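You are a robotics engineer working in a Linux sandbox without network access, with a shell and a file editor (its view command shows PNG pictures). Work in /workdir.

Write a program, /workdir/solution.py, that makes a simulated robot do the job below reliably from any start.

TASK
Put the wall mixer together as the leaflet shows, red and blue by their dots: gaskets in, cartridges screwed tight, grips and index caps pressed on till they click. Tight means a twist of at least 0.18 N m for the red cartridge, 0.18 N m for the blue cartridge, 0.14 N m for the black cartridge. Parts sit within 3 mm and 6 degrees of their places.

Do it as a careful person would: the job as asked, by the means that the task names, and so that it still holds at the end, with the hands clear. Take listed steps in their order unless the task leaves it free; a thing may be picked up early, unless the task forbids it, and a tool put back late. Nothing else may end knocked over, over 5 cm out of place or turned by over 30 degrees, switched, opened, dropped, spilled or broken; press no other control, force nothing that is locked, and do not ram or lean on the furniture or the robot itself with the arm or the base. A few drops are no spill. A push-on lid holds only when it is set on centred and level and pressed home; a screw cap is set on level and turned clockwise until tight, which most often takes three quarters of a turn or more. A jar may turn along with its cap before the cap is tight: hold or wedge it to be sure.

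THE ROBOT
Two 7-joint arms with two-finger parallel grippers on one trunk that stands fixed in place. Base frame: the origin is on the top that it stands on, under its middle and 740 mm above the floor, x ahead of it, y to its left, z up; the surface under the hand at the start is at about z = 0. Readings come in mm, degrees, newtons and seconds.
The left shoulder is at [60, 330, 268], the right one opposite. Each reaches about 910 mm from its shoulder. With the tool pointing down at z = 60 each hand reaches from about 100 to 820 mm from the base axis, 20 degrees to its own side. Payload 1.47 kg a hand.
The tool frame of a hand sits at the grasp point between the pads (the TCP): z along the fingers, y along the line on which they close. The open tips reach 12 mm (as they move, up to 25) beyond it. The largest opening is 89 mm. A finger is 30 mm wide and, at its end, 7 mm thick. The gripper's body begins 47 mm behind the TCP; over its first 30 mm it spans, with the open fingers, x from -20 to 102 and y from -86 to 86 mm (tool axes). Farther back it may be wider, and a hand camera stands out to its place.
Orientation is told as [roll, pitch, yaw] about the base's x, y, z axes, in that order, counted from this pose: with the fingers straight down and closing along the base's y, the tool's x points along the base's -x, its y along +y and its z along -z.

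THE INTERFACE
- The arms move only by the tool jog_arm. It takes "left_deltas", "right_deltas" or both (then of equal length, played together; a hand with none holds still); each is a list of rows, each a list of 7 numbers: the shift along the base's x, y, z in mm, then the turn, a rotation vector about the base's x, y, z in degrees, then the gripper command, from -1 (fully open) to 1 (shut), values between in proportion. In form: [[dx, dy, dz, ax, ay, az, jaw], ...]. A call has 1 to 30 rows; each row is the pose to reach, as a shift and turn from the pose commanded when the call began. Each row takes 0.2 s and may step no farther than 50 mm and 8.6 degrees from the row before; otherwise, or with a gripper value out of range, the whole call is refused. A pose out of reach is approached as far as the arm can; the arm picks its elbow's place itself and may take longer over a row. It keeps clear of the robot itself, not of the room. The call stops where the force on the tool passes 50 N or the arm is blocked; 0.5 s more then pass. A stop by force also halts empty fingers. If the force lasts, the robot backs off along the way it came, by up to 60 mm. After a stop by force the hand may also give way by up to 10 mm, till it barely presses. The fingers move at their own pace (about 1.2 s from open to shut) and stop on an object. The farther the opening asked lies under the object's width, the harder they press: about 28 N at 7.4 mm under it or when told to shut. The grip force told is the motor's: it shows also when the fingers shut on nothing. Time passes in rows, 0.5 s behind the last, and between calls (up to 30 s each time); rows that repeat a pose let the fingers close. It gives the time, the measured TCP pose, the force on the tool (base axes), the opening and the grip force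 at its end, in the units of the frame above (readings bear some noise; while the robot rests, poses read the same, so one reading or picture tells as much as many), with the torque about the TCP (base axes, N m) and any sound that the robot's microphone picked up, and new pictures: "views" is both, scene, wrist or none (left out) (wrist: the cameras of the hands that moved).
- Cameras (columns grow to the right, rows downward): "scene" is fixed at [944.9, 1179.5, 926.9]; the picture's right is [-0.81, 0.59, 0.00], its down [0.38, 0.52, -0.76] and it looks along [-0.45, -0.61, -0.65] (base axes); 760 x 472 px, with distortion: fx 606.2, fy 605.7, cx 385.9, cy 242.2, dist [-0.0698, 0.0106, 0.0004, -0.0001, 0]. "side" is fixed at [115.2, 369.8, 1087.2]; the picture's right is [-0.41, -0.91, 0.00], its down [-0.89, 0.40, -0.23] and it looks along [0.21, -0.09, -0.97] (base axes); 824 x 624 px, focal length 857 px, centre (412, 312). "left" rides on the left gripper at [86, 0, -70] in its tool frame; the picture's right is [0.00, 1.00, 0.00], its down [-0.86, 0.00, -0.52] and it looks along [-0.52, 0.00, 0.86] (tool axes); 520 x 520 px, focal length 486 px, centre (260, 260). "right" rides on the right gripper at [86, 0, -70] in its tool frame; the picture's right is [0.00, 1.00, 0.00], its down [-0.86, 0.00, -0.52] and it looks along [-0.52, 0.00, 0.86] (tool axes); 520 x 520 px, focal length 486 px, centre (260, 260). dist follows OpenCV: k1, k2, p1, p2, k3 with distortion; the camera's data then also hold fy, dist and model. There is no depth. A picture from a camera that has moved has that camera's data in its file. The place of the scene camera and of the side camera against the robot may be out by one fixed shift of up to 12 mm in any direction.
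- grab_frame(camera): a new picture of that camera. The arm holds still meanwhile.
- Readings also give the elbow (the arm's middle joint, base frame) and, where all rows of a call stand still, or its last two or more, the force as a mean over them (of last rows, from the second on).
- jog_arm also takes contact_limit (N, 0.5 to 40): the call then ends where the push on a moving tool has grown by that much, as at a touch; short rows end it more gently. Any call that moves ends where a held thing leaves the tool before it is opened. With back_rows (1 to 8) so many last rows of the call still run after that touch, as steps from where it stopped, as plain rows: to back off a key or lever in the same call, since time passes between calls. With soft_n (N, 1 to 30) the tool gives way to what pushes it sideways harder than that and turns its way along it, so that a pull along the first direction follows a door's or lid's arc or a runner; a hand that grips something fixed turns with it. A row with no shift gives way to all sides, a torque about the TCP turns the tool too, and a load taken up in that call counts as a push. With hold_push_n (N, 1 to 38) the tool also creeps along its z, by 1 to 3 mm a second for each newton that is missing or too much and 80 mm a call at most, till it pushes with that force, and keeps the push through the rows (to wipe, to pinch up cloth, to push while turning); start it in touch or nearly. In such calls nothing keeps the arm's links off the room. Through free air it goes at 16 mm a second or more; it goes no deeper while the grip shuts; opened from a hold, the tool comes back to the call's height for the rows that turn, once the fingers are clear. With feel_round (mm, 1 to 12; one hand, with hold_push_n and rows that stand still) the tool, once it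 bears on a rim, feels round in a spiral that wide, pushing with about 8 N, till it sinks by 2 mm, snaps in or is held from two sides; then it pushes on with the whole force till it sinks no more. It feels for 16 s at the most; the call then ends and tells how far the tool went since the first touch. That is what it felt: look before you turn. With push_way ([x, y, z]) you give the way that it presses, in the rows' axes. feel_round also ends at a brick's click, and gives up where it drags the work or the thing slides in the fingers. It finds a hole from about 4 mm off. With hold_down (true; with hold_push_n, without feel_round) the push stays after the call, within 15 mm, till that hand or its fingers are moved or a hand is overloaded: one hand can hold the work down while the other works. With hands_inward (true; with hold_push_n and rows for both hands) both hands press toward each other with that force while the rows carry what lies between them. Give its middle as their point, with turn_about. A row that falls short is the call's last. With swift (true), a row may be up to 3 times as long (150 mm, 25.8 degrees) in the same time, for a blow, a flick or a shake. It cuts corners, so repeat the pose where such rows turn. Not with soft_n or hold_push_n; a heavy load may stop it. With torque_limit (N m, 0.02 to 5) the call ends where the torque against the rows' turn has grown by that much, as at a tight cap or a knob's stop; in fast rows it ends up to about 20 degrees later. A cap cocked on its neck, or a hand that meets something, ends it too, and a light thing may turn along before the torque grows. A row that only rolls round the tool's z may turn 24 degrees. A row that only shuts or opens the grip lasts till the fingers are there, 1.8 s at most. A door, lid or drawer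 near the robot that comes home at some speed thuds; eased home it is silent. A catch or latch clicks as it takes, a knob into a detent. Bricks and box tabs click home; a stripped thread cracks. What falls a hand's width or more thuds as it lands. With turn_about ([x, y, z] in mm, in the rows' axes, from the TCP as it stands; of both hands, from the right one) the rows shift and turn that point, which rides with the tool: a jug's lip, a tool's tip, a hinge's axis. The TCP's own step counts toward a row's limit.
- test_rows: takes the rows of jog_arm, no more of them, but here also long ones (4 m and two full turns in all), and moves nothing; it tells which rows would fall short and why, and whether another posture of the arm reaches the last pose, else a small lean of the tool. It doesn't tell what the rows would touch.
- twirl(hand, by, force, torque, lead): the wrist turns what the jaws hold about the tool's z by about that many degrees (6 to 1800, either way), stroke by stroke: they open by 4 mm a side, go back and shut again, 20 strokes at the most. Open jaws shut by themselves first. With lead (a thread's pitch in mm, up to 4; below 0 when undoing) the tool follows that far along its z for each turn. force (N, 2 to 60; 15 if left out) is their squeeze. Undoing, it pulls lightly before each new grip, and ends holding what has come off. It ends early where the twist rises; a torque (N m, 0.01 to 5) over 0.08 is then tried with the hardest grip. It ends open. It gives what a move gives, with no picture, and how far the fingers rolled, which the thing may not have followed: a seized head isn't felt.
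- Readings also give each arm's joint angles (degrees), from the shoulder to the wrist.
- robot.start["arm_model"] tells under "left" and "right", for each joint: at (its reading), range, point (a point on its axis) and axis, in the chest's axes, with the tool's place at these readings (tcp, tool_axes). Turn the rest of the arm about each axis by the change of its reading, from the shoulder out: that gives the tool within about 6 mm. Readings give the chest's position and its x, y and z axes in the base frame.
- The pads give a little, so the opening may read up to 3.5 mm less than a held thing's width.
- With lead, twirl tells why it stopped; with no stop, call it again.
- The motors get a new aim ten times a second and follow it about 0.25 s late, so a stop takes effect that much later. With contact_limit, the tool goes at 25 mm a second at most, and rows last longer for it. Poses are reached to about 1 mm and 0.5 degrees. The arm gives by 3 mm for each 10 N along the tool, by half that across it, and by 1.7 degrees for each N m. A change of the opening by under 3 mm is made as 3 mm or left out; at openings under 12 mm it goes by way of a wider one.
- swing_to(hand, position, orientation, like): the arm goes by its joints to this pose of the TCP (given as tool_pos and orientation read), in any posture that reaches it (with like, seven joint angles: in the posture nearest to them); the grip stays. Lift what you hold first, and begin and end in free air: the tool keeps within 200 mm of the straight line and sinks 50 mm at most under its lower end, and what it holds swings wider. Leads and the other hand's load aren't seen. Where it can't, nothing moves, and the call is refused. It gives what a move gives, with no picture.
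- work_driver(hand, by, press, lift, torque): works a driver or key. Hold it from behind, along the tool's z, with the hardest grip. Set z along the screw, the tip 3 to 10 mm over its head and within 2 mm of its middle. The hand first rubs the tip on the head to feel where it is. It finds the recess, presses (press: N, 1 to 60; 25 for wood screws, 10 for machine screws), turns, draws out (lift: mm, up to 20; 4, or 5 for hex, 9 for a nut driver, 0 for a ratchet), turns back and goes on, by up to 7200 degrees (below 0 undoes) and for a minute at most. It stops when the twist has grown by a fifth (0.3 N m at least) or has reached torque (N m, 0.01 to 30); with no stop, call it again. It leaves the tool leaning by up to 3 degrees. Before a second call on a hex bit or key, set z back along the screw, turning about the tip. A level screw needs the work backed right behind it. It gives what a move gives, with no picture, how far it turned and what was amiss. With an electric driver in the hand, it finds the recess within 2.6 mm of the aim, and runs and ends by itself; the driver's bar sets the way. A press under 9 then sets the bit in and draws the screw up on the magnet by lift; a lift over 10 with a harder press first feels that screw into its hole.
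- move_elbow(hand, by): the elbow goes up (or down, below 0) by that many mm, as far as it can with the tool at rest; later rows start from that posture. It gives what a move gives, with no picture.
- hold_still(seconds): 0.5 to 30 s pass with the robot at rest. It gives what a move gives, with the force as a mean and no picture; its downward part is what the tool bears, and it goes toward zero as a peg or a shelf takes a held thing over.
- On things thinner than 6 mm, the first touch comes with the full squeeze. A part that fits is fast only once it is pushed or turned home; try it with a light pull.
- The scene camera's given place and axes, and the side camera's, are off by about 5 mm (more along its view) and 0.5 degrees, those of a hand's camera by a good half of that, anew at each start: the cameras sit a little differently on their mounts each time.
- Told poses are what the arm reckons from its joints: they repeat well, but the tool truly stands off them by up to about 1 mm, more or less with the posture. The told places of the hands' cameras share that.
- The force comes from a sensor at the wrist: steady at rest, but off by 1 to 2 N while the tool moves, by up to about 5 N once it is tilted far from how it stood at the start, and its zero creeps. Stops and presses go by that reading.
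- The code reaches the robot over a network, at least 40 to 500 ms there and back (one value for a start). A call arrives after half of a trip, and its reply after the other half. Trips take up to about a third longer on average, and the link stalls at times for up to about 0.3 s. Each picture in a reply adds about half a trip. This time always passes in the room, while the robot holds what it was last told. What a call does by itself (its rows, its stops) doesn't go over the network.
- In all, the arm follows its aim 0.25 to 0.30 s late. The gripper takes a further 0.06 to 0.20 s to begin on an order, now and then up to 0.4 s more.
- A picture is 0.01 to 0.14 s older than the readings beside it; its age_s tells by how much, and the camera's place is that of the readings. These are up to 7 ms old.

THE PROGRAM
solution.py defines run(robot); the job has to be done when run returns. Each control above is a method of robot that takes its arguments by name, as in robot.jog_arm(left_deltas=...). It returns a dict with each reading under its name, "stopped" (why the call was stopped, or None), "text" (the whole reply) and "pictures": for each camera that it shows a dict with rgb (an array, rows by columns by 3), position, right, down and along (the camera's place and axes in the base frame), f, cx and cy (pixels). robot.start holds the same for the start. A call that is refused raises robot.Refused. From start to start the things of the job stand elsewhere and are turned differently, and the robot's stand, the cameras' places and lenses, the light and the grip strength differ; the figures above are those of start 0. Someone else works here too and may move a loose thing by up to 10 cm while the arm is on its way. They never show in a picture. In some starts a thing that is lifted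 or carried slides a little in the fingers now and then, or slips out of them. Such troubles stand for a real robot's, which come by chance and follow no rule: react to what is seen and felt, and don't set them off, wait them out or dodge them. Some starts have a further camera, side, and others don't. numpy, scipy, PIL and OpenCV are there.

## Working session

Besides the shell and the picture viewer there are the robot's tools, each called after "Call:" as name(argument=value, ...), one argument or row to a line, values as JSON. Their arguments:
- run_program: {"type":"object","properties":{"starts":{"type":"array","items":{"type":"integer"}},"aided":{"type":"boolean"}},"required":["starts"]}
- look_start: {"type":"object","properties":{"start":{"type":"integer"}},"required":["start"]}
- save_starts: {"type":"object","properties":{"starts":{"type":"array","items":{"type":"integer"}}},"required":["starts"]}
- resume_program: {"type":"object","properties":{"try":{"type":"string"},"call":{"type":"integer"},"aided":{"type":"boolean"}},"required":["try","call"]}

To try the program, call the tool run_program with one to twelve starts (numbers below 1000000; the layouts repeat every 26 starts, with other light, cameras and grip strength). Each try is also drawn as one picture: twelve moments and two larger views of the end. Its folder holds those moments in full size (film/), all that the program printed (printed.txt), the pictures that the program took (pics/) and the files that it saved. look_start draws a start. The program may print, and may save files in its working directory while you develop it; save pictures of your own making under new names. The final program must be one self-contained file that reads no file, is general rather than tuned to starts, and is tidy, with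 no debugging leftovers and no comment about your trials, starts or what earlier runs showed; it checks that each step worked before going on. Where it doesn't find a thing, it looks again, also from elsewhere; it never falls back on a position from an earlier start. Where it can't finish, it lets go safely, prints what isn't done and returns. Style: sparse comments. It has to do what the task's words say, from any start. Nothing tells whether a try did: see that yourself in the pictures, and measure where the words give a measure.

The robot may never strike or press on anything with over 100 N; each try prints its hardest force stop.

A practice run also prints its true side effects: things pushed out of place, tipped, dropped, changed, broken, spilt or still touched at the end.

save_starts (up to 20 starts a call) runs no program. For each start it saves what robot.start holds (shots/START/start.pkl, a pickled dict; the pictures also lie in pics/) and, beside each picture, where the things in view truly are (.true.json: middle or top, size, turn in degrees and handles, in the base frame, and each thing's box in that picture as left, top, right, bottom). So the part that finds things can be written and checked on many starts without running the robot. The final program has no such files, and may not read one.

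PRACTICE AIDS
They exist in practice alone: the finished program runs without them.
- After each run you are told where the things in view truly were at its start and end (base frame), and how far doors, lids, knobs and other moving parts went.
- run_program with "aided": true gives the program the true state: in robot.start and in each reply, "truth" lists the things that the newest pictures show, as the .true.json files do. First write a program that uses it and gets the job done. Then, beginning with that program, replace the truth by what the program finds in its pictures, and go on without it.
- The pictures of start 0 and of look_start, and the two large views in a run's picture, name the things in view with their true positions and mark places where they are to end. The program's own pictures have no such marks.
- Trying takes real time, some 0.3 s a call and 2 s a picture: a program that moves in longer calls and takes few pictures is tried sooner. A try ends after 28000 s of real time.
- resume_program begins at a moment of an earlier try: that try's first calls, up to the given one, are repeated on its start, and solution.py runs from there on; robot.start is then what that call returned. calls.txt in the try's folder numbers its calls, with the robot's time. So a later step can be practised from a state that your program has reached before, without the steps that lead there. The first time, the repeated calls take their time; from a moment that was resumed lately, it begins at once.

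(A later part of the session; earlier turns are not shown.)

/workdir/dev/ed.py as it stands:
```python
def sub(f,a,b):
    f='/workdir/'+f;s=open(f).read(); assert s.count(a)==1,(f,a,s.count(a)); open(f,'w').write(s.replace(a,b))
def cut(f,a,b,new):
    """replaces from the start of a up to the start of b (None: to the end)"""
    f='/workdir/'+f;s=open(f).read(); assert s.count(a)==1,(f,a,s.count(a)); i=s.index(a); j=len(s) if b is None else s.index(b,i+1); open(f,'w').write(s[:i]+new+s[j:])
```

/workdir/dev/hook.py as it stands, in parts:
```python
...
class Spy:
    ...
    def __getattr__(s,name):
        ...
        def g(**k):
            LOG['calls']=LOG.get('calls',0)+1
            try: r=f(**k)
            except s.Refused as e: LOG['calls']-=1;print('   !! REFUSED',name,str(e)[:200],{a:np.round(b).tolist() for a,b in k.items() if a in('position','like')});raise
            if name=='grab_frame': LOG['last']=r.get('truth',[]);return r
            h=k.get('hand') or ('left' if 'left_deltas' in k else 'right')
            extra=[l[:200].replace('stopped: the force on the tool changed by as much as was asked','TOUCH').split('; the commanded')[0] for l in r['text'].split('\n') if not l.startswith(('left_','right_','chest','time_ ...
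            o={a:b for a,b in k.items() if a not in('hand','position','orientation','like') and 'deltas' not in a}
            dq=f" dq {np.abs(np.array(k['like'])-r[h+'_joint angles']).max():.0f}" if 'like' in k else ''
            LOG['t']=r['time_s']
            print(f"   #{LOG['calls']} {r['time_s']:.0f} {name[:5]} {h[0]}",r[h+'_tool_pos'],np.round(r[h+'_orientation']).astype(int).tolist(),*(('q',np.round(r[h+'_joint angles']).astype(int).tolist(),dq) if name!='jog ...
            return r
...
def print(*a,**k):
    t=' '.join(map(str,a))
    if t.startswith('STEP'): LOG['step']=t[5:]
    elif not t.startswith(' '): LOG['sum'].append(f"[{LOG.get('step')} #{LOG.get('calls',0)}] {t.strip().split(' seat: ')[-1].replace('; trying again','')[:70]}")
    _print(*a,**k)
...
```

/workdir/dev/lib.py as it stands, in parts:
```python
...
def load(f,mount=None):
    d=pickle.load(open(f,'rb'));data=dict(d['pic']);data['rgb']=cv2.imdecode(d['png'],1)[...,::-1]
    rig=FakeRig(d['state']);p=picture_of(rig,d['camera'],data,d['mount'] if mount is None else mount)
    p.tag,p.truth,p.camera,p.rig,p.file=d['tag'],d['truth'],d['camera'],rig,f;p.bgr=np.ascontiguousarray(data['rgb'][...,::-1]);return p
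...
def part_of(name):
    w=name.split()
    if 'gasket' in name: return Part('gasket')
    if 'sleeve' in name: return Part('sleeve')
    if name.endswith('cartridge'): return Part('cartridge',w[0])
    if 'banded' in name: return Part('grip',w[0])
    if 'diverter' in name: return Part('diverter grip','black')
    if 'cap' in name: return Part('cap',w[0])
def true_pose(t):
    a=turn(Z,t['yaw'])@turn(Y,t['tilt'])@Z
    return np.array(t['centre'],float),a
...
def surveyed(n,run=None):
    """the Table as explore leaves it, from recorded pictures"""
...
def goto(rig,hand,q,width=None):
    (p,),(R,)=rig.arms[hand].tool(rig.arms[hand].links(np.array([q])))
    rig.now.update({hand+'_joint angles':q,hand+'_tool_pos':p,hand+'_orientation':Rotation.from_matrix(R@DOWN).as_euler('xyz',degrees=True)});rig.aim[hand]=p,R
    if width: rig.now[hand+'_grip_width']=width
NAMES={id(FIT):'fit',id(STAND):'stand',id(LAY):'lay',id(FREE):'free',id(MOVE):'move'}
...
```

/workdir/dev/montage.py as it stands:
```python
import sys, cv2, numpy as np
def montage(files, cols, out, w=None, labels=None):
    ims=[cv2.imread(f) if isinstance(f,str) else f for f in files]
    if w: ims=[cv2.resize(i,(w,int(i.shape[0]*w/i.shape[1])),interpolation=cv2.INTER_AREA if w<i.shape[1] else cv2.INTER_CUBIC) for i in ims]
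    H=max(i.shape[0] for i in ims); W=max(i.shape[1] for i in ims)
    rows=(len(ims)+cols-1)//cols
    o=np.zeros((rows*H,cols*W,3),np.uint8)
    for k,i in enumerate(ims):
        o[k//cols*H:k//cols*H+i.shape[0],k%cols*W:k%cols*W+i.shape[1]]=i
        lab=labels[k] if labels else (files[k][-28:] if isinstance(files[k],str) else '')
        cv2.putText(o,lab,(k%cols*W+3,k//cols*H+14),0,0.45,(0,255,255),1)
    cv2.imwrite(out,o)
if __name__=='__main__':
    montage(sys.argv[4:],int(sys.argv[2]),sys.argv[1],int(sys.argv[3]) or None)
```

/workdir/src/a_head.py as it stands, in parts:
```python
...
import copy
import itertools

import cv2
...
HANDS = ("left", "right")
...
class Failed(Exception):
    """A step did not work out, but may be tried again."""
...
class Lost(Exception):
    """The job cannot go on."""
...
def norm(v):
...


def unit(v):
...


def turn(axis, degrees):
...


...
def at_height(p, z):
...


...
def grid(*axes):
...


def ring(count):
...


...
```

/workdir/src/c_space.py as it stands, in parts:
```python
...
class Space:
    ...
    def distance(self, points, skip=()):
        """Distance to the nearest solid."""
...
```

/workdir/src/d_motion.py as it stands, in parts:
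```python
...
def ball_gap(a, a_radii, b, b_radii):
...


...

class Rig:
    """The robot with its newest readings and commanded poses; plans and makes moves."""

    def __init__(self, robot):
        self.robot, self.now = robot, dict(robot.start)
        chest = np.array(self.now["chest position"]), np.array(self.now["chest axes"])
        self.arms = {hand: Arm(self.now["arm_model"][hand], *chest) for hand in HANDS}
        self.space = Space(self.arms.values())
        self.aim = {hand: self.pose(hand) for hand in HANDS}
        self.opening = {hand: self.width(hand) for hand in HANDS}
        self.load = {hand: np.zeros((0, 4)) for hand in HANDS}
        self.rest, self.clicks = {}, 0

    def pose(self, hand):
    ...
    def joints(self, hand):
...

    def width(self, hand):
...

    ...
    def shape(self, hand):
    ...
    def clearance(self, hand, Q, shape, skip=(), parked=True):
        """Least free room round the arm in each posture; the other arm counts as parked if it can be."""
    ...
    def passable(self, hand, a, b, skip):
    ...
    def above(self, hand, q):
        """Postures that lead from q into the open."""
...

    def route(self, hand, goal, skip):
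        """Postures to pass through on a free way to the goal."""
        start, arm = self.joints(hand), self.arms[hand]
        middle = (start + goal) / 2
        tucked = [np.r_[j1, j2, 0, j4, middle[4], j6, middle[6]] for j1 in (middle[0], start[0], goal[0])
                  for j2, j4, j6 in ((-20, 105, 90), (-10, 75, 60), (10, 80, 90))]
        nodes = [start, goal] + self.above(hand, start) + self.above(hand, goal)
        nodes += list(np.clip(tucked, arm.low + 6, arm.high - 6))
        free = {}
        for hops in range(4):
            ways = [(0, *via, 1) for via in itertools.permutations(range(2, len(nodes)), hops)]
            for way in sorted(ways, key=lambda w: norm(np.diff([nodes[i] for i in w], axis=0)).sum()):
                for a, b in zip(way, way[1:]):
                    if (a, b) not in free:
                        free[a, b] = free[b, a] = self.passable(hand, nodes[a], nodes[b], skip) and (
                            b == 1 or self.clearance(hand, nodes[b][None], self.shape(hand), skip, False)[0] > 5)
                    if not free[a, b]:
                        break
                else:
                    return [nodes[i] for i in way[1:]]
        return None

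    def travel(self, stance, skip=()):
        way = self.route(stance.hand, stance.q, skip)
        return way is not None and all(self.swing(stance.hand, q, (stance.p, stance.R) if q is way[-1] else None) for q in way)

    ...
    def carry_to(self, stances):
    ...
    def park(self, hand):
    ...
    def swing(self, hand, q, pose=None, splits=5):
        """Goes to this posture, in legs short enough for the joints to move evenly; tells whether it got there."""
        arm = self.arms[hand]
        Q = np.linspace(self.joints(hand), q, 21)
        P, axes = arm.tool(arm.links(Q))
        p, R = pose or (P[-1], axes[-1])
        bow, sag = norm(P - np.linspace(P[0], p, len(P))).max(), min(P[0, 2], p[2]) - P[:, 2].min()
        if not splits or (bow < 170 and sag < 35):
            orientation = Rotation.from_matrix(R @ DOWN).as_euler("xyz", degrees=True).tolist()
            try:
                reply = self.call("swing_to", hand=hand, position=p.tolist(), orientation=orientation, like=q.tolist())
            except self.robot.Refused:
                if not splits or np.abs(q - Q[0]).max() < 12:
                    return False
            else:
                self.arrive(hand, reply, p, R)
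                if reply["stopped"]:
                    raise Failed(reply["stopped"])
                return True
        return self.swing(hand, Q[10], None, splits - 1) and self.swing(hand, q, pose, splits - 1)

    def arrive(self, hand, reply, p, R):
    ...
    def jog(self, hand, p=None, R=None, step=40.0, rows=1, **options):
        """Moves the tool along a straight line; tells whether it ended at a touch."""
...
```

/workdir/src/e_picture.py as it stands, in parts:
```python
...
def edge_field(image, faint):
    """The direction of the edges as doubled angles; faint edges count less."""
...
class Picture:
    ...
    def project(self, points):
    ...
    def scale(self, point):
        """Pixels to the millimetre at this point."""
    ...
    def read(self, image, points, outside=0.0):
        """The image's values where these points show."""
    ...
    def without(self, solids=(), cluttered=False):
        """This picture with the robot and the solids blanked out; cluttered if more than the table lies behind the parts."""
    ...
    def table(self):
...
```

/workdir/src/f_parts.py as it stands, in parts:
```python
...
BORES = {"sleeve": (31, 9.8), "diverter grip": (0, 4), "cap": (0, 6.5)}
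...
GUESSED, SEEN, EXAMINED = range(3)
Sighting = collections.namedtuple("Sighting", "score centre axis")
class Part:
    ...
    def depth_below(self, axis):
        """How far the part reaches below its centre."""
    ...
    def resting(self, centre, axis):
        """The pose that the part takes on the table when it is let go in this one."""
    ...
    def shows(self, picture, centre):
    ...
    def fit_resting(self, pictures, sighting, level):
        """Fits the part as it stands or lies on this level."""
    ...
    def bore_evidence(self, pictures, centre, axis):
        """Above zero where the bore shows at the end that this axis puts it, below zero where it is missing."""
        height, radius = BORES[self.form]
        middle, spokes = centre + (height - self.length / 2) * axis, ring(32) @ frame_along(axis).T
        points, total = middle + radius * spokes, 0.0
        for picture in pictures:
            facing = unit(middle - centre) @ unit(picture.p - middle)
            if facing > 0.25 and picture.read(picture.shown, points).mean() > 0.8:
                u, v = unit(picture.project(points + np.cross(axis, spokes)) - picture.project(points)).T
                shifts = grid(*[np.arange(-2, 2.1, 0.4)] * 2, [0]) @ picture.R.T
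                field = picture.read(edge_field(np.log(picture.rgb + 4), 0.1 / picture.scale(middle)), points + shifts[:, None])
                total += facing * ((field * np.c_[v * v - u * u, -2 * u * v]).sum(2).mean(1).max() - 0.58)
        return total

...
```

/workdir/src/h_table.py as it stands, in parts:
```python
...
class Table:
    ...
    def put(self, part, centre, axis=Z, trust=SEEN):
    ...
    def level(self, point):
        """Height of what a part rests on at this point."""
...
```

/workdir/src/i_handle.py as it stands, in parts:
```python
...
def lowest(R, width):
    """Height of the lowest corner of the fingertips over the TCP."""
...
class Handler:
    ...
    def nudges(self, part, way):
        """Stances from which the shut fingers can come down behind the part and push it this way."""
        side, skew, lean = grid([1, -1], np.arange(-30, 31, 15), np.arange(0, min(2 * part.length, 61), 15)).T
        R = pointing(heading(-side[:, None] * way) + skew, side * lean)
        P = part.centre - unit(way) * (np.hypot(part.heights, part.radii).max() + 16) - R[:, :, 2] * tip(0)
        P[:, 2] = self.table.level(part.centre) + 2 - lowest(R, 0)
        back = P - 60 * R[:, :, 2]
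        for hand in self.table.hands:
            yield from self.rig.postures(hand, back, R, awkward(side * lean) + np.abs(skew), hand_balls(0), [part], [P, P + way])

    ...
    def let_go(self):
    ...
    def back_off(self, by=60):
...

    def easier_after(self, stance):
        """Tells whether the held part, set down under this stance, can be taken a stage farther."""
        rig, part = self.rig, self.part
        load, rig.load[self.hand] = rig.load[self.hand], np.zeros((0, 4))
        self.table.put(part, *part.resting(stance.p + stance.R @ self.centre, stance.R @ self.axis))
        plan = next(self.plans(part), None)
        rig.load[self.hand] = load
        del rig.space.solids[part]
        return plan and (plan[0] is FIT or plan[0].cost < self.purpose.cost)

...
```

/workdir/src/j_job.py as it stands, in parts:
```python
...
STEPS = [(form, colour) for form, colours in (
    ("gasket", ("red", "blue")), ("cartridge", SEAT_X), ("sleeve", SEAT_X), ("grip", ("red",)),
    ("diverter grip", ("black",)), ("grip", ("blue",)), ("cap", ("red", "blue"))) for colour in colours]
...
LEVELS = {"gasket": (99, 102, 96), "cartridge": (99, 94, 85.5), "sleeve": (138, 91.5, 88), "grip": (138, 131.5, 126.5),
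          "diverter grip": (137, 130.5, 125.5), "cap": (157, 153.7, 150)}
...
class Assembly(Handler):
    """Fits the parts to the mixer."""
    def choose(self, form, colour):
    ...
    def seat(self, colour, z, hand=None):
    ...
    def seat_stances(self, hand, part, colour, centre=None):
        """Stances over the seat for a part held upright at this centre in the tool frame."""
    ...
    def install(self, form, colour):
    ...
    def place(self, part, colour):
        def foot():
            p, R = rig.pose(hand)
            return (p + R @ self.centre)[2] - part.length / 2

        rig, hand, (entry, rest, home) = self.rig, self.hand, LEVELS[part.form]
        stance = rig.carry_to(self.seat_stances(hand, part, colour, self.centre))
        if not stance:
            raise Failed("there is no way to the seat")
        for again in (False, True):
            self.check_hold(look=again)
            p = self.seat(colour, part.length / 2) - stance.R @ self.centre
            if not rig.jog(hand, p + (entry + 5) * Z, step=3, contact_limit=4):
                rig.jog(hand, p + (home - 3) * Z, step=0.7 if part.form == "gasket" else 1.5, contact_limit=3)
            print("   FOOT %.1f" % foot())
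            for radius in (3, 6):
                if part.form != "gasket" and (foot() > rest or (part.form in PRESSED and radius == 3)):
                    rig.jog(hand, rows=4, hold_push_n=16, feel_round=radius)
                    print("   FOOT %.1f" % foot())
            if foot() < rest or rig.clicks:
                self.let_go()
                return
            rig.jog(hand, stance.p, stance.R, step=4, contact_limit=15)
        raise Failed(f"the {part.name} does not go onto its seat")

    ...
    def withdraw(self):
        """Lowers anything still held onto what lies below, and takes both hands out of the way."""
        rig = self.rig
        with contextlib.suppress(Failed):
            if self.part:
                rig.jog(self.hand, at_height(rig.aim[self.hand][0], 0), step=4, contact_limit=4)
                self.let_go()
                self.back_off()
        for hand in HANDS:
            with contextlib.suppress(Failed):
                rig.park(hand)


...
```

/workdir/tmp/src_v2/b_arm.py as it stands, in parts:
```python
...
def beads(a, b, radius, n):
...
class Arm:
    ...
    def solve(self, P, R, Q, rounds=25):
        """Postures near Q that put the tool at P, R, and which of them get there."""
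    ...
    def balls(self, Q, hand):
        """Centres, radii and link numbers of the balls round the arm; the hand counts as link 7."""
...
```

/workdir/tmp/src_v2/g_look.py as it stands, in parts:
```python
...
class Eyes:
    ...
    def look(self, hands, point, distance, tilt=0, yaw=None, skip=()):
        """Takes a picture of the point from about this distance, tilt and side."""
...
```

View /workdir/tmp/m.png

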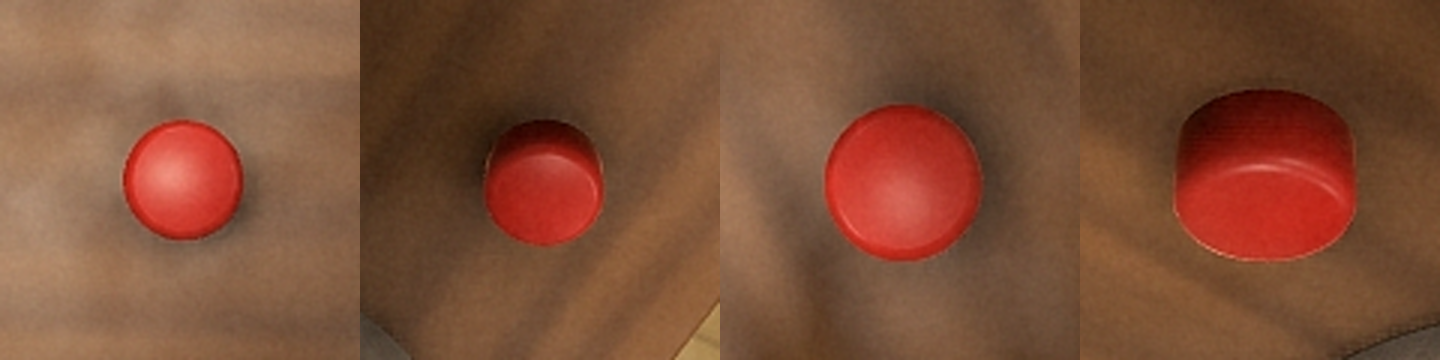

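```bash
cd /workdir && cat > dev/t_bore0.py <<'E'
from lib import *
out=[];cnt=collections.Counter()
for d in sorted(glob.glob('/workdir/runs/0*_start*'),reverse=True):
    for f in sorted(glob.glob(d+'/x_*.pkl')):
        try: x=pickle.load(open(f,'rb'))
        except Exception: continue
        if x.get('camera') not in HANDS or not x.get('truth') or not np.any(x.get('mount',0)) or x.get('held'): continue
        cam=np.array(x['pic']['position']);al=np.array(x['pic']['along'])
        for t in x['truth']:
            if 'tilt' not in t or not any(k in t['name'] for k in('cap','sleeve','diverter')): continue
            c,a=true_pose(t)
            if c[2]>60 or norm(c-cam)>290 or unit(c-cam)@al<0.93: continue
            k=(part_of(t['name']).form,int(round(a[2])),unit(cam-c)[2]>0.95)
            if cnt[k]<150: cnt[k]+=1;out.append((f,t))
print(cnt);pickle.dump(out,open('/workdir/tmp/bore.pkl','wb'))
E
time ./py dev/t_bore0.py; cat dev/t_tumble.py | head -30
```

```text
from drops import *
rng=np.random.default_rng(0);ims=[];names=[];sel=[int(a) for a in sys.argv[1:]];E=[]
for i,d in enumerate(drops()):
    t=d['t'];off=rng.uniform(-7,7,3)
    if not(t and t['centre'][2]>0 and len(d['files'])>2) or (sel and i not in sel): continue
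    m=Mixer(*d['mixer']);part=part_of(t['name']);P=[load(f) for f in d['files'][1:]]
    t=min([x for x in P[-1].truth if x['name']==t['name']]+[t],key=lambda x:norm(np.subtract(x['centre'],t['centre']))//60);c,a=true_pose(t)
    P=[p.without(m.solids()[1:],True) for p in P];level=15*m.covers(c,[139,62.5]);t0=time.time()
    s=part.make_out(P,at_height(c+off,level+min(part.radius,15)));part.ev=part.form in BORES and [part.bore_evidence(P,s.centre,k*s.axis) for k in(1,-1)]
    s=part.settle(P,s._replace(axis=part.right_end_up(P,s.centre,s.axis)),level)._replace(score=s.score)
    ang=np.degrees(np.arccos(np.clip(s.axis@a,-1,1)));tilt=np.degrees(np.arccos(s.axis[2]))
    ang=abs(tilt-t['tilt'])
    if part.form=='gasket': ang=min(ang,abs(180-tilt-t['tilt']))
    elif 85<t['tilt']<95: ang=np.hypot(ang,wrap(heading(s.axis)-t['yaw'],90))
    bad=norm(s.centre-c)>2.5 or ang>8;E.append(np.r_[s.score,s.centre-c,ang])
    if bad or sel or s.score<.3 or (part.ev and abs(part.ev[0]-part.ev[1])<.08):
        print(i,t['name'],t['tilt'],'%.2f'%s.score,s.centre-c,'ang %.0f tilt %.0f'%(ang,tilt),np.round(part.ev,2) if part.ev else '','%.0fs'%(time.time()-t0),'BAD'*bool(bad))
        ims+=[overlay(p,part,s) for p in P];names+=[str(i)]*2
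E=np.array(E);print(len(E),np.median(E,0),np.median(abs(E),0),np.sort(E[:,0]))
montage(ims[:24],6,'tmp/m.png',250,names[:24])Traceback (most recent call last):
  File "/workdir/dev/t_bore0.py", line 7, in <module>
    if x.get('camera') not in HANDS or not x.get('truth') or not np.any(x.get('mount',0)) or x.get('held'): continue
       ^^^^^
AttributeError: 'list' object has no attribute 'get'

real	0m6.018s
user	0m2.123s
sys	0m1.489s
```

```bash
cd /workdir && sed -i "s/        if x.get('camera') not in HANDS/        if not isinstance(x,dict) or x.get('camera') not in HANDS/" dev/t_bore0.py && time ./py dev/t_bore0.py
cat > dev/t_bore1.py <<'E'
from lib import *
D=pickle.load(open('/workdir/tmp/bore.pkl','rb'));out=[]
for f,t in D:
    p=load(f).without((),True);part=part_of(t['name']);c,a=true_pose(t)
    if abs(a[2])<0.98 or not part.shows(p,c): continue
    s=part.fit_resting([p],Sighting(1,c,np.sign(a[2])*Z),round((c[2]-part.length/2)/3)*3)
    height,radius=BORES[part.form];up=np.sign(height-part.length/2)*Z   # axis that puts the bore on top
    there=up@a>0
    middle,spokes=s.centre+part.length/2*Z,ring(32);points=middle+radius*spokes
    facing=unit(p.p-middle)[2]
    if facing<0.25 or p.read(p.shown,points).mean()<0.8: continue
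    u,v=unit(p.project(points+np.cross(Z,spokes))-p.project(points)).T
    shifts=grid(*[np.arange(-2,2.1,0.4)]*2,[0])@p.R.T;L=np.log(p.rgb+4);sc=p.scale(middle);ev=[]
    for sig,faint in ((0,0.1),(1,0.1),(1,0.05),(1.5,0.1),(1.5,0.06),(0.7,0.05)):
        im=L-cv2.GaussianBlur(L,(0,0),sig*sc) if sig else L
        field=p.read(edge_field(im,faint/sc),points+shifts[:,None])
        ev.append((field*np.c_[v*v-u*u,-2*u*v]).sum(2).mean(1).max())
    out.append((part.form,there,facing,ev,f,t))
pickle.dump(out,open('/workdir/tmp/bore1.pkl','wb'))
for form in BORES:
    for there in (False,True):
        E=np.array([o[3] for o in out if o[0]==form and o[1]==there])
        if len(E): print(form,there,len(E));print(np.percentile(E,[50,95,100] if not there else [0,5,50],axis=0))
E
time ./py dev/t_bore1.py
```

```text
Counter({('cap', 1, np.False_): 150, ('sleeve', 1, np.False_): 150, ('diverter grip', 1, np.False_): 115, ('sleeve', 0, np.False_): 64, ('sleeve', -1, np.False_): 32, ('sleeve', 1, np.True_): 31, ('cap', 1, np.True_): 13, ('diverter grip', 0, np.False_): 9, ('sleeve', -1, np.True_): 5, ('cap', -1, np.False_): 5, ('diverter grip', -1, np.False_): 5, ('sleeve', 0, np.True_): 4, ('diverter grip', 1, np.True_): 4, ('cap', -1, np.True_): 3, ('diverter grip', 0, np.True_): 2, ('cap', 0, np.True_): 2, ('cap', 0, np.False_): 2, ('diverter grip', -1, np.True_): 1})
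sleeve False 34
[[0.35 0.29 0.34 0.36 0.39 0.31]
 [0.52 0.59 0.67 0.62 0.67 0.62]
 [0.56 0.78 0.93 0.82 0.93 0.85]]
sleeve True 171
[[0.83 0.75 0.82 0.79 0.8  0.77]
 [0.95 0.79 0.87 0.86 0.9  0.84]
 [0.99 0.97 0.98 0.98 0.98 0.97]]
diverter grip False 100
[[0.14 0.09 0.18 0.1  0.16 0.16]
 [0.26 0.23 0.3  0.23 0.3  0.3 ]
 [0.4  0.26 0.37 0.26 0.36 0.35]]
diverter grip True 6
[[0.91 0.73 0.74 0.74 0.74 0.74]
 [0.92 0.75 0.76 0.77 0.78 0.75]
 [0.95 0.88 0.89 0.91 0.91 0.86]]
cap False 130
[[0.4  0.33 0.44 0.38 0.48 0.38]
 [0.61 0.41 0.53 0.48 0.59 0.44]
 [0.76 0.44 0.6  0.52 0.64 0.53]]
cap True 8
[[0.94 0.79 0.85 0.89 0.92 0.81]
 [0.94 0.8  0.85 0.9  0.92 0.81]
 [0.97 0.88 0.91 0.93 0.94 0.88]]
real	0m2.462s
user	0m1.511s
sys	0m0.588s

real	1m16.887s
user	1m16.006s
sys	0m0.362s
```

```bash
cd /workdir && PYTHONPATH=dev python3 - <<'E'
from ed import *
sub('src/f_parts.py',"points, total = middle + radius * spokes, 0.0","points, total, chance = middle + radius * spokes, 0.0, 0.58 + 0.15 * abs(axis[2])")
sub('src/f_parts.py',".mean(1).max() - 0.58)",".mean(1).max() - chance)")
cut('src/d_motion.py',"    def route(self, hand, goal, skip):","    def travel(",'''    def route(self, hand, goal, skip):
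        """Postures to pass through on a free way to the goal; from a tight corner it leads back the way the arm came."""
        start, arm = self.joints(hand), self.arms[hand]
        middle = (start + goal) / 2
        tucked = [np.r_[j1, j2, 0, j4, middle[4], j6, middle[6]] for j1 in (middle[0], start[0], goal[0])
                  for j2, j4, j6 in ((-20, 105, 90), (-10, 75, 60), (10, 80, 90))]
        usual = self.above(hand, start) + self.above(hand, goal) + list(np.clip(tucked, arm.low + 6, arm.high - 6))
        free = functools.cache(lambda a, b: self.passable(hand, np.array(a), np.array(b), skip))
        for nodes in (np.array(usual), np.array(usual + self.trail[hand][-16:])):
            nodes = nodes[self.clearance(hand, nodes, self.shape(hand), skip, False) > 5]
            way = shortest_way(tuple(start), tuple(goal), map(tuple, nodes), free)
            if way:
                return list(np.array(way))
        return None

''')
sub('src/d_motion.py','''class Rig:
''','''def shortest_way(start, goal, nodes, free):
    """The nodes that lead to the goal in few and short legs; a leg is tested only when its turn comes."""
    queue, left = [(0, 0, (start,))], {start, goal, *nodes}
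    while queue:
        _, cost, way = heapq.heappop(queue)
        if way[-1] in left and (len(way) == 1 or free(*way[-2:])):
            if way[-1] == goal:
                return way[1:] or way
            left.remove(way[-1])
            for node in left:
                farther = cost + 150 + math.dist(way[-1], node)
                heapq.heappush(queue, (farther + 150 * (node != goal) + math.dist(node, goal), farther, (*way, node)))
    return None


class Rig:
''')
sub('src/d_motion.py',"        self.rest, self.clicks = {}, 0\n","        self.trail = {hand: [] for hand in HANDS}\n        self.rest, self.clicks = {}, 0\n")
sub('src/d_motion.py','''                self.arrive(hand, reply, p, R)
                if reply["stopped"]:
''','''                self.trail[hand].append(q)
                self.arrive(hand, reply, p, R)
                if reply["stopped"]:
''')
sub('src/a_head.py',"import itertools\n","import functools\nimport heapq\nimport itertools\nimport math\n")
sub('src/i_handle.py','''        if not stance:
            raise Lost(f"there is no free spot in reach for the {part.name}")
''','''        if not stance:
            part.missed.append(rig.aim[hand][1])
            self.put_back()
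            raise Failed(f"there is no way to a free spot for the {part.name}")
''')
sub('src/i_handle.py','''    def easier_after(''','''    def put_back(self):
        """Lowers the held part onto what lies below it."""
        part = self.part
        self.rig.jog(self.hand, at_height(self.rig.aim[self.hand][0], 0), step=3, contact_limit=4)
        self.let_go()
        part.trust = GUESSED
        self.back_off()

    def easier_after(''')
sub('src/j_job.py','''        """Lowers anything still held onto what lies below, and takes both hands out of the way."""
        rig = self.rig
        with contextlib.suppress(Failed):
            if self.part:
                rig.jog(self.hand, at_height(rig.aim[self.hand][0], 0), step=4, contact_limit=4)
                self.let_go()
                self.back_off()
        for hand in HANDS:
            with contextlib.suppress(Failed):
                rig.park(hand)
''','''        with contextlib.suppress(Failed):
            if self.part:
                self.put_back()
        for hand in HANDS:
            with contextlib.suppress(Failed):
                self.rig.park(hand)
''')
E
sed -n 60,100p dev/lib.py; cat dev/t_plan.py
```

```text
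        T.mixer=Mixer(*last['mixer']);S=rig.space.solids;S['mixer']=T.mixer.solids()
        rim=load(fs[0]).without().table_points()
        pics=[load(x,last['mount']) for x,d in zip(fs,D) if d['tag']=='sweep'][:8]
        S['leaflet']=leaflet_solids(find_leaflet(T.cleared(pics),T.mixer));T.take_stock(pics)
        pickle.dump((last['mixer'],rim,S['leaflet'],(*T.block.p[:2],T.block.yaw),T.bare,[(p.centre,p.axis,p.redness) for p in T.parts]),open(f,'wb'))
    m,rim,leaf,block,T.bare,parts=pickle.load(open(f,'rb'));S=rig.space.solids
    T.mixer=Mixer(*m);T.block=Place(*block);S.update(mixer=T.mixer.solids(),leaflet=leaf,block=block_solids(T.block));rig.fence_in(rim,T.mixer)
    for p,(c,a,r) in zip(T.parts,parts):
        if c is not None: T.put(p,c,a);p.redness=r
    T.share_out(T.mixer.p, T.mixer.at(grid([-450, -225, 0, 225, 450], [-200, 100], [350])))
    return T
def goto(rig,hand,q,width=None):
    (p,),(R,)=rig.arms[hand].tool(rig.arms[hand].links(np.array([q])))
    rig.now.update({hand+'_joint angles':q,hand+'_tool_pos':p,hand+'_orientation':Rotation.from_matrix(R@DOWN).as_euler('xyz',degrees=True)});rig.aim[hand]=p,R
    if width: rig.now[hand+'_grip_width']=width
NAMES={id(FIT):'fit',id(STAND):'stand',id(LAY):'lay',id(FREE):'free',id(MOVE):'move'}
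def describe(part,plan):
    pu,s,g=plan
    return f"{s.hand[0]} {NAMES[id(pu)]} p/b {np.degrees(np.arcsin(g.R[2,:2])).round()} tilt {g.tilt} held {((part.centre-g.P)@g.R).round()} w {g.width:.0f}+{g.opening-g.width:.0f} cost {s.cost:.0f} q {s.q.round().astype(int)}"
from lib import *
for n in map(int,sys.argv[1:]):
    T=surveyed(n);A=Assembly(T);print('LAYOUT',n,T.hands[0],[[h[0] for h in T.hands if any(A.seat_stances(h,T.parts[-1],c))] for c in SEAT_X],'bare',T.bare.sum())
    for p in T.parts:
        if p.centre is None: print('  ',p.name,'not seen');continue
        t=time.time();plan=next(A.plans(p),None)
        if not plan or plan[1].cost>(45 if p.upright() else 115) or plan[1].hand!=T.hands[0]: print('  ',p.name,p.centre.round(),plan and describe(p,plan),'%.1fs'%(time.time()-t))
```

```bash
cd /workdir && cat > dev/t_kin.py <<'E'
"""kinematic stress test: displaced / tumbled parts"""
from lib import *
import lib
mode,seed,count=sys.argv[1],int(sys.argv[2]),int(sys.argv[3]);only=[int(a) for a in sys.argv[4:]]
def kin(rig,A):
    def call(control,**k):
        if control=='swing_to':
            goto(rig,k['hand'],np.array(k['like']));return {'stopped':None}
        hand='left' if 'left_deltas' in k else 'right';p0,R0=rig.aim[hand];q=rig.joints(hand);stop=None
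        rows=k[hand+'_deltas']
        for row in rows:
            p,R=p0+row[:3],Rotation.from_rotvec(row[3:6],degrees=True).as_matrix()@R0
            (q,),(ok,)=rig.arms[hand].solve(p,R,[q],8)
            if 'contact_limit' in k and row[2]<0:
                low=p[2]+lowest(R,rig.width(hand))
                if A.part: low=min(low,(p+R@A.centre)[2]-A.part.depth_below(R@A.axis))
                if low<(0 if A.part else A.table.level(A.target.centre)): stop='touch';break
        w=rig.opening[hand];names=[sys._getframe(i).f_code.co_name for i in range(1,5)]
        goto(rig,hand,q)
        if 'jaws' in names: rig.now[hand+'_grip_width']=w+14*('take' in names)
        return {'stopped':stop}
    rig.call=call
def trial(i):
    rng=np.random.default_rng([seed,i]);n=int(rng.integers(16));T=surveyed(n);rig=T.rig;A=Assembly(T);kin(rig,A)
    for h in HANDS: goto(rig,h,rig.rest[h].q)
    k=int(rng.integers(2 if mode=='move' else 0,13));form,colour=STEPS[k];log=[]
    for f,c in STEPS[:k]:
        p=A.choose(f,c);p.fitted=c;T.put(p,T.mixer.seat(c,LEVELS[f][2]+p.length/2))
    part=A.target=A.choose(form,colour)
    if part.centre is None: return
    c0=part.centre
    for _ in range(200):
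        a=part.axis
        if mode!='move' or c0[2]>25:
            a=turn(Z,rng.uniform(0,360))@X if form=='cartridge' or (form!='gasket' and rng.random()<0.5) else Z*(1 if form=='gasket' else rng.choice([1,-1]))
        base=c0 if mode=='move' else c0+(T.mixer.p-c0)*rng.random()
        c,a=part.resting(base+turn(Z,rng.uniform(0,360))@X*rng.uniform(40,100),a)
        if a[2]<-0.9: a=-Z;c[2]=part.length/2
        pts=c+np.outer([-1,0,1],a)*(part.length/2-8)*(abs(a[2])<.5)
        if rig.space.distance(pts,[part,'guards']).min()>part.radius+(8 if mode=='move' else -1) and (c-T.mixer.p)@T.mixer.R[:,1]>-330: break
    T.put(part,c,a,GUESSED)
    T.calibrate=lambda h:None;T.confirm=lambda *a:True;T.eyes.snap=lambda h:True;A.check_hold=lambda look=False:None
    A.pinch_lightly=lambda w:rig.now.update({A.hand+'_grip_width':w})
    def seek(part):
        hands=sorted(T.hands,key=lambda hand:norm(rig.arms[hand].shoulder-part.centre)>750)
        got=sum(bool(T.eyes.look(hands[:1],part.centre,200,0,yaw,[part,'block'])) for yaw in T.mixer.yaw+np.array([90,210,330]))
        log.append(f'look{got}')
        if not got: raise Lost('no view')
        T.put(part,part.centre,part.axis,EXAMINED)
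    T.seek=seek
    def place(part,colour):
        if not rig.carry_to(A.seat_stances(A.hand,part,colour,A.centre)): raise Failed('no way to the seat')
        A.let_go()
    A.place=place;A.fasten=lambda *a:None
    take=A.take;A.take=lambda part,pu,g:(log.append(A.hand[0]+NAMES[id(pu)]),take(part,pu,g))
    nudge=A.nudge;A.nudge=lambda part:(log.append('nudge'),nudge(part))[1]
    lib.print=lambda *a:a[0]!='STEP' and log.append(a[0].split(': ')[1][:40])
    t=time.time();res='ok'
    try: A.install(form,colour)
    except Lost as e: res='LOST '+str(e)
    for h in HANDS:
        rig.park(h)
        if res=='ok' and np.abs(rig.joints(h)-rig.rest[h].q).max()>3: res='UNPARKED'
    if res!='ok' or len(log)>6 or only or any(len(l)>8 for l in log): print(i,'L',n,part.name,c.round(),a.round(1),res,log[:12],'%.0fs'%(time.time()-t),flush=True)
    return res=='ok'
r=[trial(i) for i in only or range(count)];print(mode,'ok',r.count(True),'bad',r.count(False))
E
(timeout 560 ./py dev/t_kin.py move 1 110 > tmp/k1.txt 2>&1 &) ; timeout 560 ./py dev/t_kin.py drop 2 70 > tmp/k2.txt 2>&1; sleep 5; cat tmp/k1.txt tmp/k2.txt
```

```text
14 L 13 gasket [ 199. -352.    2.] [0. 0. 1.] LOST no hand can get at the gasket ['look3', 'nudge'] 1s
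drop ok 68 bad 1
```

```bash
cd /workdir && sleep 20; cat tmp/k1.txt; (timeout 550 ./py dev/t_kin.py move 3 400 > tmp/k1.txt 2>&1 &) ; timeout 550 ./py dev/t_kin.py drop 4 250 > tmp/k2.txt 2>&1; sleep 3; cat tmp/k1.txt tmp/k2.txt
```

```text
move ok 110 bad 0
19 L 13 sleeve [ 156. -354.   16.] [-0. -0. -1.] ok ['look3', 'nudge', 'look3', 'rlay', 'look3', 'rstand', 'rfit'] 26s
33 L 3 gasket [ 176. -346.    2.] [0. 0. 1.] LOST no hand can get at the gasket ['look3', 'nudge'] 1s
45 L 0 grip [-40. 181.  15.] [0. 0. 1.] ok ['look1', 'lstand', 'there is no way to a free spot for the g', 'look3', 'lstand', 'there is no way to a free spot for the g', 'look3', 'lstand', 'there is no way to a free spot for the g', 'look3', 'lstand', 'there is no way to a free spot for the g'] 81s
49 L 15 gasket [325. 327.   2.] [0. 0. 1.] LOST no hand can get at the gasket ['look3', 'nudge'] 1s
69 L 9 red cap [ 119. -274.    5.] [0. 0. 1.] LOST no hand can get at the red cap ['look3', 'nudge'] 1s
```

```bash
cd /workdir && cat tmp/k1.txt tmp/k2.txt | cut -c1-150; grep -h "slipped" runs/0{38,43,44,45,49}_*/printed.txt | grep -v SUMM | cut -d, -f1 | sort | uniq -c; ls -d runs/0{38,43,44,45,49}_* | wc -l; grep -h "put examine" runs/0{38,43,44,45,49}_*/printed.txt | grep -v "cartridge" | awk '{print}' | cut -c15-80 | grep -v "moved [0-4]\.[0-9]" | head -60; cat src/f_mixer.py | head -40
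```

```text
19 L 13 sleeve [ 156. -354.   16.] [-0. -0. -1.] ok ['look3', 'nudge', 'look3', 'rlay', 'look3', 'rstand', 'rfit'] 26s
33 L 3 gasket [ 176. -346.    2.] [0. 0. 1.] LOST no hand can get at the gasket ['look3', 'nudge'] 1s
45 L 0 grip [-40. 181.  15.] [0. 0. 1.] ok ['look1', 'lstand', 'there is no way to a free spot for the g', 'look3', 'lstand', 'there is no way to a fr
49 L 15 gasket [325. 327.   2.] [0. 0. 1.] LOST no hand can get at the gasket ['look3', 'nudge'] 1s
69 L 9 red cap [ 119. -274.    5.] [0. 0. 1.] LOST no hand can get at the red cap ['look3', 'nudge'] 1s
      1 cap
      9 cartridge
      1 diverter grip
      2 gasket
      3 grip
     10 sleeve
40
 sleeve [ 47.  125.5  15.6] [-0. -0. -1.] moved 112.9 true chrome 
 sleeve [  75.6 -588.3   15.5] [0. 0. 1.] moved 63.6 true chrome s
 sleeve [285.2 357.6  15.6] [-0. -0. -1.] moved 88.9 true chrome s
 sleeve [429.9 488.7  20.2] [-0.56 -0.83 -0.01] moved 105.1 true c
 sleeve [ 335.5 -740.    15.6] [-0. -0. -1.] moved 84.8 true chrom
 red cap [ 129.1 -108.9    5.2] [0. 0. 1.] moved 71.1 true red ind
 grip [ 303.2 -645.3   15. ] [0. 0. 1.] moved 156.9 true blue band
 grip [366.8 111.6  15. ] [0. 0. 1.] moved 63.8 true red banded gr
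 grip [ 324.6 -712.6   15. ] [0. 0. 1.] moved 63.1 true red banded
 gasket [ 119.8 -133.9   20. ] [-0.   -0.02  1.  ] moved 6.2 true 
 sleeve [   9.8 -419.    15.6] [-0. -0. -1.] moved 82.4 true chrom
 sleeve [  81.6 -781.2   20.8] [0.5  0.87 0.03] moved 11.9 true ch
 blue cap [533.3 -33.3   5.2] [0. 0. 1.] moved 82.4 true blue inde
 grip [ 319.6 -147.2   15. ] [0. 0. 1.] moved 86.2 true red banded
 grip [ 50.6 187.8  22.4] [-0.9   0.43 -0.01] moved 12.5 true red 
 sleeve [131.5  91.5  15.5] [0. 0. 1.] moved 65.0 true chrome slee
 grip [255.5 -70.6  15. ] [0. 0. 1.] moved 57.0 true red banded gr
 black diverter grip [ 142.9 -499.4   14. ] [0. 0. 1.] moved 53.8 
 sleeve [ 369.2 -643.9   15.5] [0. 0. 1.] moved 19.1 true chrome s
 blue cap [371.2 -84.1   5.2] [0. 0. 1.] moved 63.9 true blue inde
 grip [328.3 154.7  15. ] [0. 0. 1.] new true blue banded grip off
 red cap [-25.  -92.6   5.3] [-0. -0. -1.] moved 51.1 true red ind
 sleeve [437.7 -53.1  20.9] [0.78 0.63 0.03] moved 250.4 true chro
 sleeve [205.9  43.5  15.5] [-0.  0. -1.] moved 23.4 true chrome s
 grip [174.1  -6.2  15. ] [0. 0. 1.] moved 26.7 true red banded gr
 sleeve [ 355.  -656.1   15.5] [0. 0. 1.] moved 7.6 true chrome sl
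 sleeve [ 335.9 -589.9   15.5] [0. 0. 1.] moved 32.2 true chrome s
 black diverter grip [ 242.  -612.7   14. ] [0. 0. 1.] moved 7.8 t

# The mixer

PLATE_TOP = 15.0
DOTS = np.array([[-78, -43.5, PLATE_TOP], [78, -43.5, PLATE_TOP]])
SCREWS = grid([-128, 128], [-51.5, 51.5], [PLATE_TOP])
SEAT_X = {"red": -78.0, "black": 0.0, "blue": 78.0}


class Place:
    """Where a thing stands on the table."""

    def __init__(self, x, y, yaw):
        self.p, self.yaw, self.R = np.array([x, y, 0.0]), yaw, turn(Z, yaw)

    def at(self, points):
        return np.asarray(points, float) @ self.R.T + self.p

    def covers(self, point, half):
        return bool((np.abs((point - self.p) @ self.R)[:2] < half).all())


class Mixer(Place):
    """The mixer's plate, with the spout along -y; sense is 1 where the blue dot lies towards +x, else -1."""

    def __init__(self, x, y, yaw, sense=1):
        super().__init__(x, y, yaw)
        self.sense = sense

    def seat(self, colour, z):
        return self.at([self.sense * SEAT_X[colour], 8.5, z])

    def solids(self):
        pipes = [([-102, 8.5, 58], [102, 8.5, 58], 19), ([0, 54, 58], [0, -45, 58], 12),
                 ([0, -40, 59], [0, -78, 78], 12), ([0, -70, 77], [0, -111, 77], 13)]
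        pipes += [([x, 8.5, low], [x, 8.5, high], radius) for x in SEAT_X.values()
                  for low, high, radius in ((15 if x else 40, 88, 21), (88, 96, 16), (15, 24, 31)) if x or high > 24]
        return [box(self.at([0, 0, 7.5]), self.R, [278, 125, PLATE_TOP], 2)] + [
            cylinder(a, unit(b - a), radius, norm(b - a), 2) for (a, b), radius in ((self.at(p[:2]), p[2]) for p in pipes)]
```

```bash
cd /workdir && PYTHONPATH=dev python3 - <<'E'
from ed import *
sub('src/i_handle.py',"np.arange(0, min(2 * part.length, 61), 15)).T","np.r_[0:min(2 * part.length, 46):15, 60]).T")
sub('src/i_handle.py',"self.table.level(part.centre) + 2 - lowest(R, 0)","self.table.level(part.centre) + min(2, part.length / 3) - lowest(R, 0)")
sub('dev/t_kin.py',"    t=time.time();res='ok'\n","""    if only:
        route=rig.route
        def r2(hand,goal,skip):
            w=route(hand,goal,skip);sys.stdout.write(f"route {rig.joints(hand).round()} -> {goal.round()} gap {rig.clearance(hand,np.array([rig.joints(hand),goal]),rig.shape(hand),skip,False)} load {len(rig.load[hand])} {w and len(w)}\\n");return w
        rig.route=r2
    t=time.time();res='ok'
""")
E
timeout 300 ./py dev/t_kin.py drop 4 250 33 49 69 | grep -v "^route" ; timeout 200 ./py dev/t_kin.py drop 4 250 45 | awk '!s[$2$3$4$5]++' | head -20
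```

```text
33 L 3 gasket [ 176. -346.    2.] [0. 0. 1.] LOST no hand can get at the gasket ['look3', 'nudge'] 1s
49 L 15 gasket [325. 327.   2.] [0. 0. 1.] LOST no hand can get at the gasket ['look3', 'nudge'] 2s
69 L 9 red cap [ 119. -274.    5.] [0. 0. 1.] LOST no hand can get at the red cap ['look3', 'nudge'] 1s
drop ok 0 bad 3
route [ 57. -38. -20.  85. -16. 130.  30.] -> [ 107.  -46.    1.  172.   13.   65. -139.] gap [84.4  37.32] load 0 None
route [133. -50.  -1. 164.  -8.  80. 155.] -> [169. -18. -22. 160. 157. -39. -74.] gap [29.06  1.52] load 0 None
route [ 169.  -28.  -28.  165.  153.  -35. -136.] -> [ 71.   4.   2. 141.  11.  29. -56.] gap [22.04 38.5 ] load 3 None
route [ 169.  -38.  -24.  164.  155.  -47. -135.] -> [  83.  -32.    3.  168.   25.   70. -149.] gap [ 8.89 22.39] load 0 None
route [138. -63.   0. 171.   0.  71. -62.] -> [130. -29.  -1. 164.  -3.  61.  -8.] gap [41.66 20.76] load 0 1
route [130. -29.  -1. 164.  -3.  61.  -8.] -> [102. -49.  35. 169.  18.  68. 135.] gap [20.76 36.74] load 0 1
route [102. -49.  35. 169.  18.  68. 135.] -> [169. -25. -21. 164. 155. -39.  86.] gap [36.74 17.1 ] load 0 2
route [169. -22. -22. 164. 154. -36.  86.] -> [ 71.   4.   2. 141.  11.  29. 124.] gap [17.72 38.5 ] load 3 None
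route [169. -31. -17. 162. 158. -47.  86.] -> [  83.  -34.    3.  169.   24.   70. -149.] gap [15.79 29.13] load 0 3
route [  83.  -34.    3.  169.   24.   70. -149.] -> [131. -30.  -0. 164.  -3.  61.  -7.] gap [29.13 27.44] load 0 2
route [131. -30.  -0. 164.  -3.  61.  -7.] -> [103. -50.  36. 170.  20.  69. 135.] gap [27.44 30.81] load 0 1
route [103. -50.  36. 170.  20.  69. 135.] -> [169. -13. -23. 156. 162. -41. -44.] gap [30.81 17.09] load 0 2
route [169. -12. -24. 157. 162. -39. -44.] -> [  77.   27.    4.  106.  169.  -42. -122.] gap [23.29 35.13] load 3 None
route [169. -17. -20. 154. 164. -48. -43.] -> [  84.  -35.    3.  170.   25.   70. -147.] gap [22.12 32.01] load 0 3
route [  84.  -35.    3.  170.   25.   70. -147.] -> [125. -30.   0. 164.   2.  61.   4.] gap [32.01  0.13] load 0 2
route [125. -30.   0. 164.   2.  61.   4.] -> [102. -51.  38. 169.  21.  70. 135.] gap [ 0.13 30.79] load 0 2
route [102. -51.  38. 169.  21.  70. 135.] -> [169. -12. -22. 155. 164. -41. 138.] gap [30.79 22.09] load 0 2
route [169. -11. -23. 156. 164. -39. 138.] -> [ 77.  27.   4. 106. 169. -42.  58.] gap [27.65 15.45] load 3 None
route [169. -16. -19. 153. 165. -48. 139.] -> [145. -67.   0. 173.   0.  75. -75.] gap [27.95 20.6 ] load 0 2
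route [145. -67.   0. 173.   0.  75. -75.] -> [126. -29.   0. 164.   2.  61.   5.] gap [20.6   3.93] load 0 1
```

```bash
cd /workdir && PYTHONPATH=dev python3 - <<'E'
from ed import *
sub('src/d_motion.py','''        free = functools.cache(''','''        raised = [np.r_[j1, j2, 0, j4, q[4:]] for j1 in (start[0], goal[0]) for j2, j4 in ((-45, 135), (-20, 95)) for q in (start, goal)]
        free = functools.cache(''')
sub('src/d_motion.py',"np.array(usual + self.trail[hand][-16:])","np.array(usual + raised + self.trail[hand][-12:])")
sub('dev/t_kin.py',"part.name,c.round(),","part.name,c.round(),((c-T.mixer.p)@T.mixer.R).round(),")
E
timeout 300 ./py dev/t_kin.py drop 4 250 33 49 45 | grep -v "^route"; timeout 300 ./py dev/t_kin.py drop 2 250 14 | grep -v "^route"
```

```text
33 L 3 gasket [ 176. -346.    2.] [  -3. -115.    2.] [0. 0. 1.] LOST no hand can get at the gasket ['look3', 'nudge'] 1s
49 L 15 gasket [325. 327.   2.] [-11. -92.   2.] [0. 0. 1.] LOST no hand can get at the gasket ['look3', 'nudge'] 2s
45 L 0 grip [-40. 181.  15.] [ 351. -248.   15.] [0. 0. 1.] ok ['look3', 'lstand', 'there is no way to a free spot for the g', 'look3', 'lstand', 'there is no way to a free spot for the g', 'look3', 'lstand', 'there is no way to a free spot for the g', 'look3', 'lstand', 'there is no way to a free spot for the g'] 145s
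drop ok 1 bad 2
14 L 13 gasket [ 199. -352.    2.] [  2. -92.   2.] [0. 0. 1.] LOST no hand can get at the gasket ['look3', 'nudge'] 1s
drop ok 0 bad 1
```

```bash
cd /workdir && cat > dev/e31.py <<'E'
from lib import *
T=surveyed(0);rig=T.rig
for h in HANDS: goto(rig,h,rig.rest[h].q)
h='left';s=np.array([169.,-28,-28,165,153,-35,-136]);g=np.array([71.,4,2,141,11,29,-56]);goto(rig,h,s,45)
rig.load[h]=beads([0,0,18],[0,0,26],22.5,3)
def parts(q):
    centres,radii,link=rig.arms[h].balls(q[None],rig.shape(h));shape=rig.shape(h)
    outer=np.r_[np.zeros(np.sum(link < 7), bool), shape[:, 2] > -120];m=link>=3
    N,o=rig.space.fence
    r=[(rig.space.distance(centres[:,m])-radii[m]).min(),((o-centres[:,m]@N.T).min(-1)-radii[m]).min()]
    for near, far, slack in ((link >= 6, link <= 3, 28), (link == 7, link == 4, 12), (link == 5, link <= 2, 8),(outer, link == 5, 8)):
        r.append(ball_gap(centres[:, near], radii[near], centres[:, far], radii[far])[0] - slack)
    return np.round(r)
for q in [s]+rig.above(h,s)+[np.r_[j1, j2, 0, j4, q[4:]] for j1 in (s[0], g[0]) for j2, j4 in ((-45, 135), (-20, 95)) for q in (s, g)]:
    print(q.round(),parts(q),rig.passable(h,s,q,()),rig.passable(h,q,g,()))
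print(rig.route(h,g,()))
E
./py dev/e31.py; timeout 100 ./py dev/t_kin.py drop 4 250 45 | grep "load 3" | head -8
```

```text
[ 169.  -28.  -28.  165.  153.  -35. -136.] [ 53. 405.  25. 145.  83.  95.] True False
[ 169.  -30.  -29.  149.  159.  -52. -146.] [ 22. 364.  63. 117. 126.  96.] True False
[ 169.  -45.    0.  135.  153.  -35. -136.] [ 96. 301. 153. 145. 151.  95.] True False
[169. -45.   0. 135.  11.  29. -56.] [153. 286. 231. 203. 151.  88.] False False
[ 169.  -20.    0.   95.  153.  -35. -136.] [124. 193. 163. 145. 207.  95.] True False
[169. -20.   0.  95.  11.  29. -56.] [139. 208. 232. 203. 207.  88.] False False
[  71.  -45.    0.  135.  153.  -35. -136.] [153. 392. 153. 145. 151.  95.] False True
[ 71. -45.   0. 135.  11.  29. -56.] [153. 356. 231. 203. 151.  88.] False True
[  71.  -20.    0.   95.  153.  -35. -136.] [153. 274. 163. 145. 207.  95.] False False
[ 71. -20.   0.  95.  11.  29. -56.] [153. 272. 232. 203. 207.  88.] False False
None
route [169. -16. -23. 160. 157. -37. -74.] -> [ 76.   4.  -1. 143.  -5.  26.  19.] gap [28.36 38.5 ] load 3 None
route [169. -16. -23. 160. 157. -37. -74.] -> [ 74.   4.   1. 143.   4.  26. -19.] gap [28.36 38.5 ] load 3 None
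route [169. -16. -23. 160. 157. -37. -74.] -> [  77.   27.    4.  106.  169.  -42. -122.] gap [28.36 35.13] load 3 None
route [169. -16. -23. 160. 157. -37. -74.] -> [  77.   27.    4.  106.  169.  -42. -122.] gap [28.36 35.11] load 3 None
route [169. -16. -23. 160. 157. -37. -74.] -> [ 71.   4.   2. 141.  11.  29. -56.] gap [28.36 38.5 ] load 3 None
route [169. -16. -23. 160. 157. -37. -74.] -> [ 80.  30.   1. 102. 169. -47. -92.] gap [28.36 17.26] load 3 None
route [169. -16. -23. 160. 157. -37. -74.] -> [ 76.   4.  -1. 143.  -5.  26.  19.] gap [28.36 38.5 ] load 3 None
route [169. -16. -23. 160. 157. -37. -74.] -> [ 74.   4.   1. 143.   4.  26. -19.] gap [28.36 38.5 ] load 3 None
```

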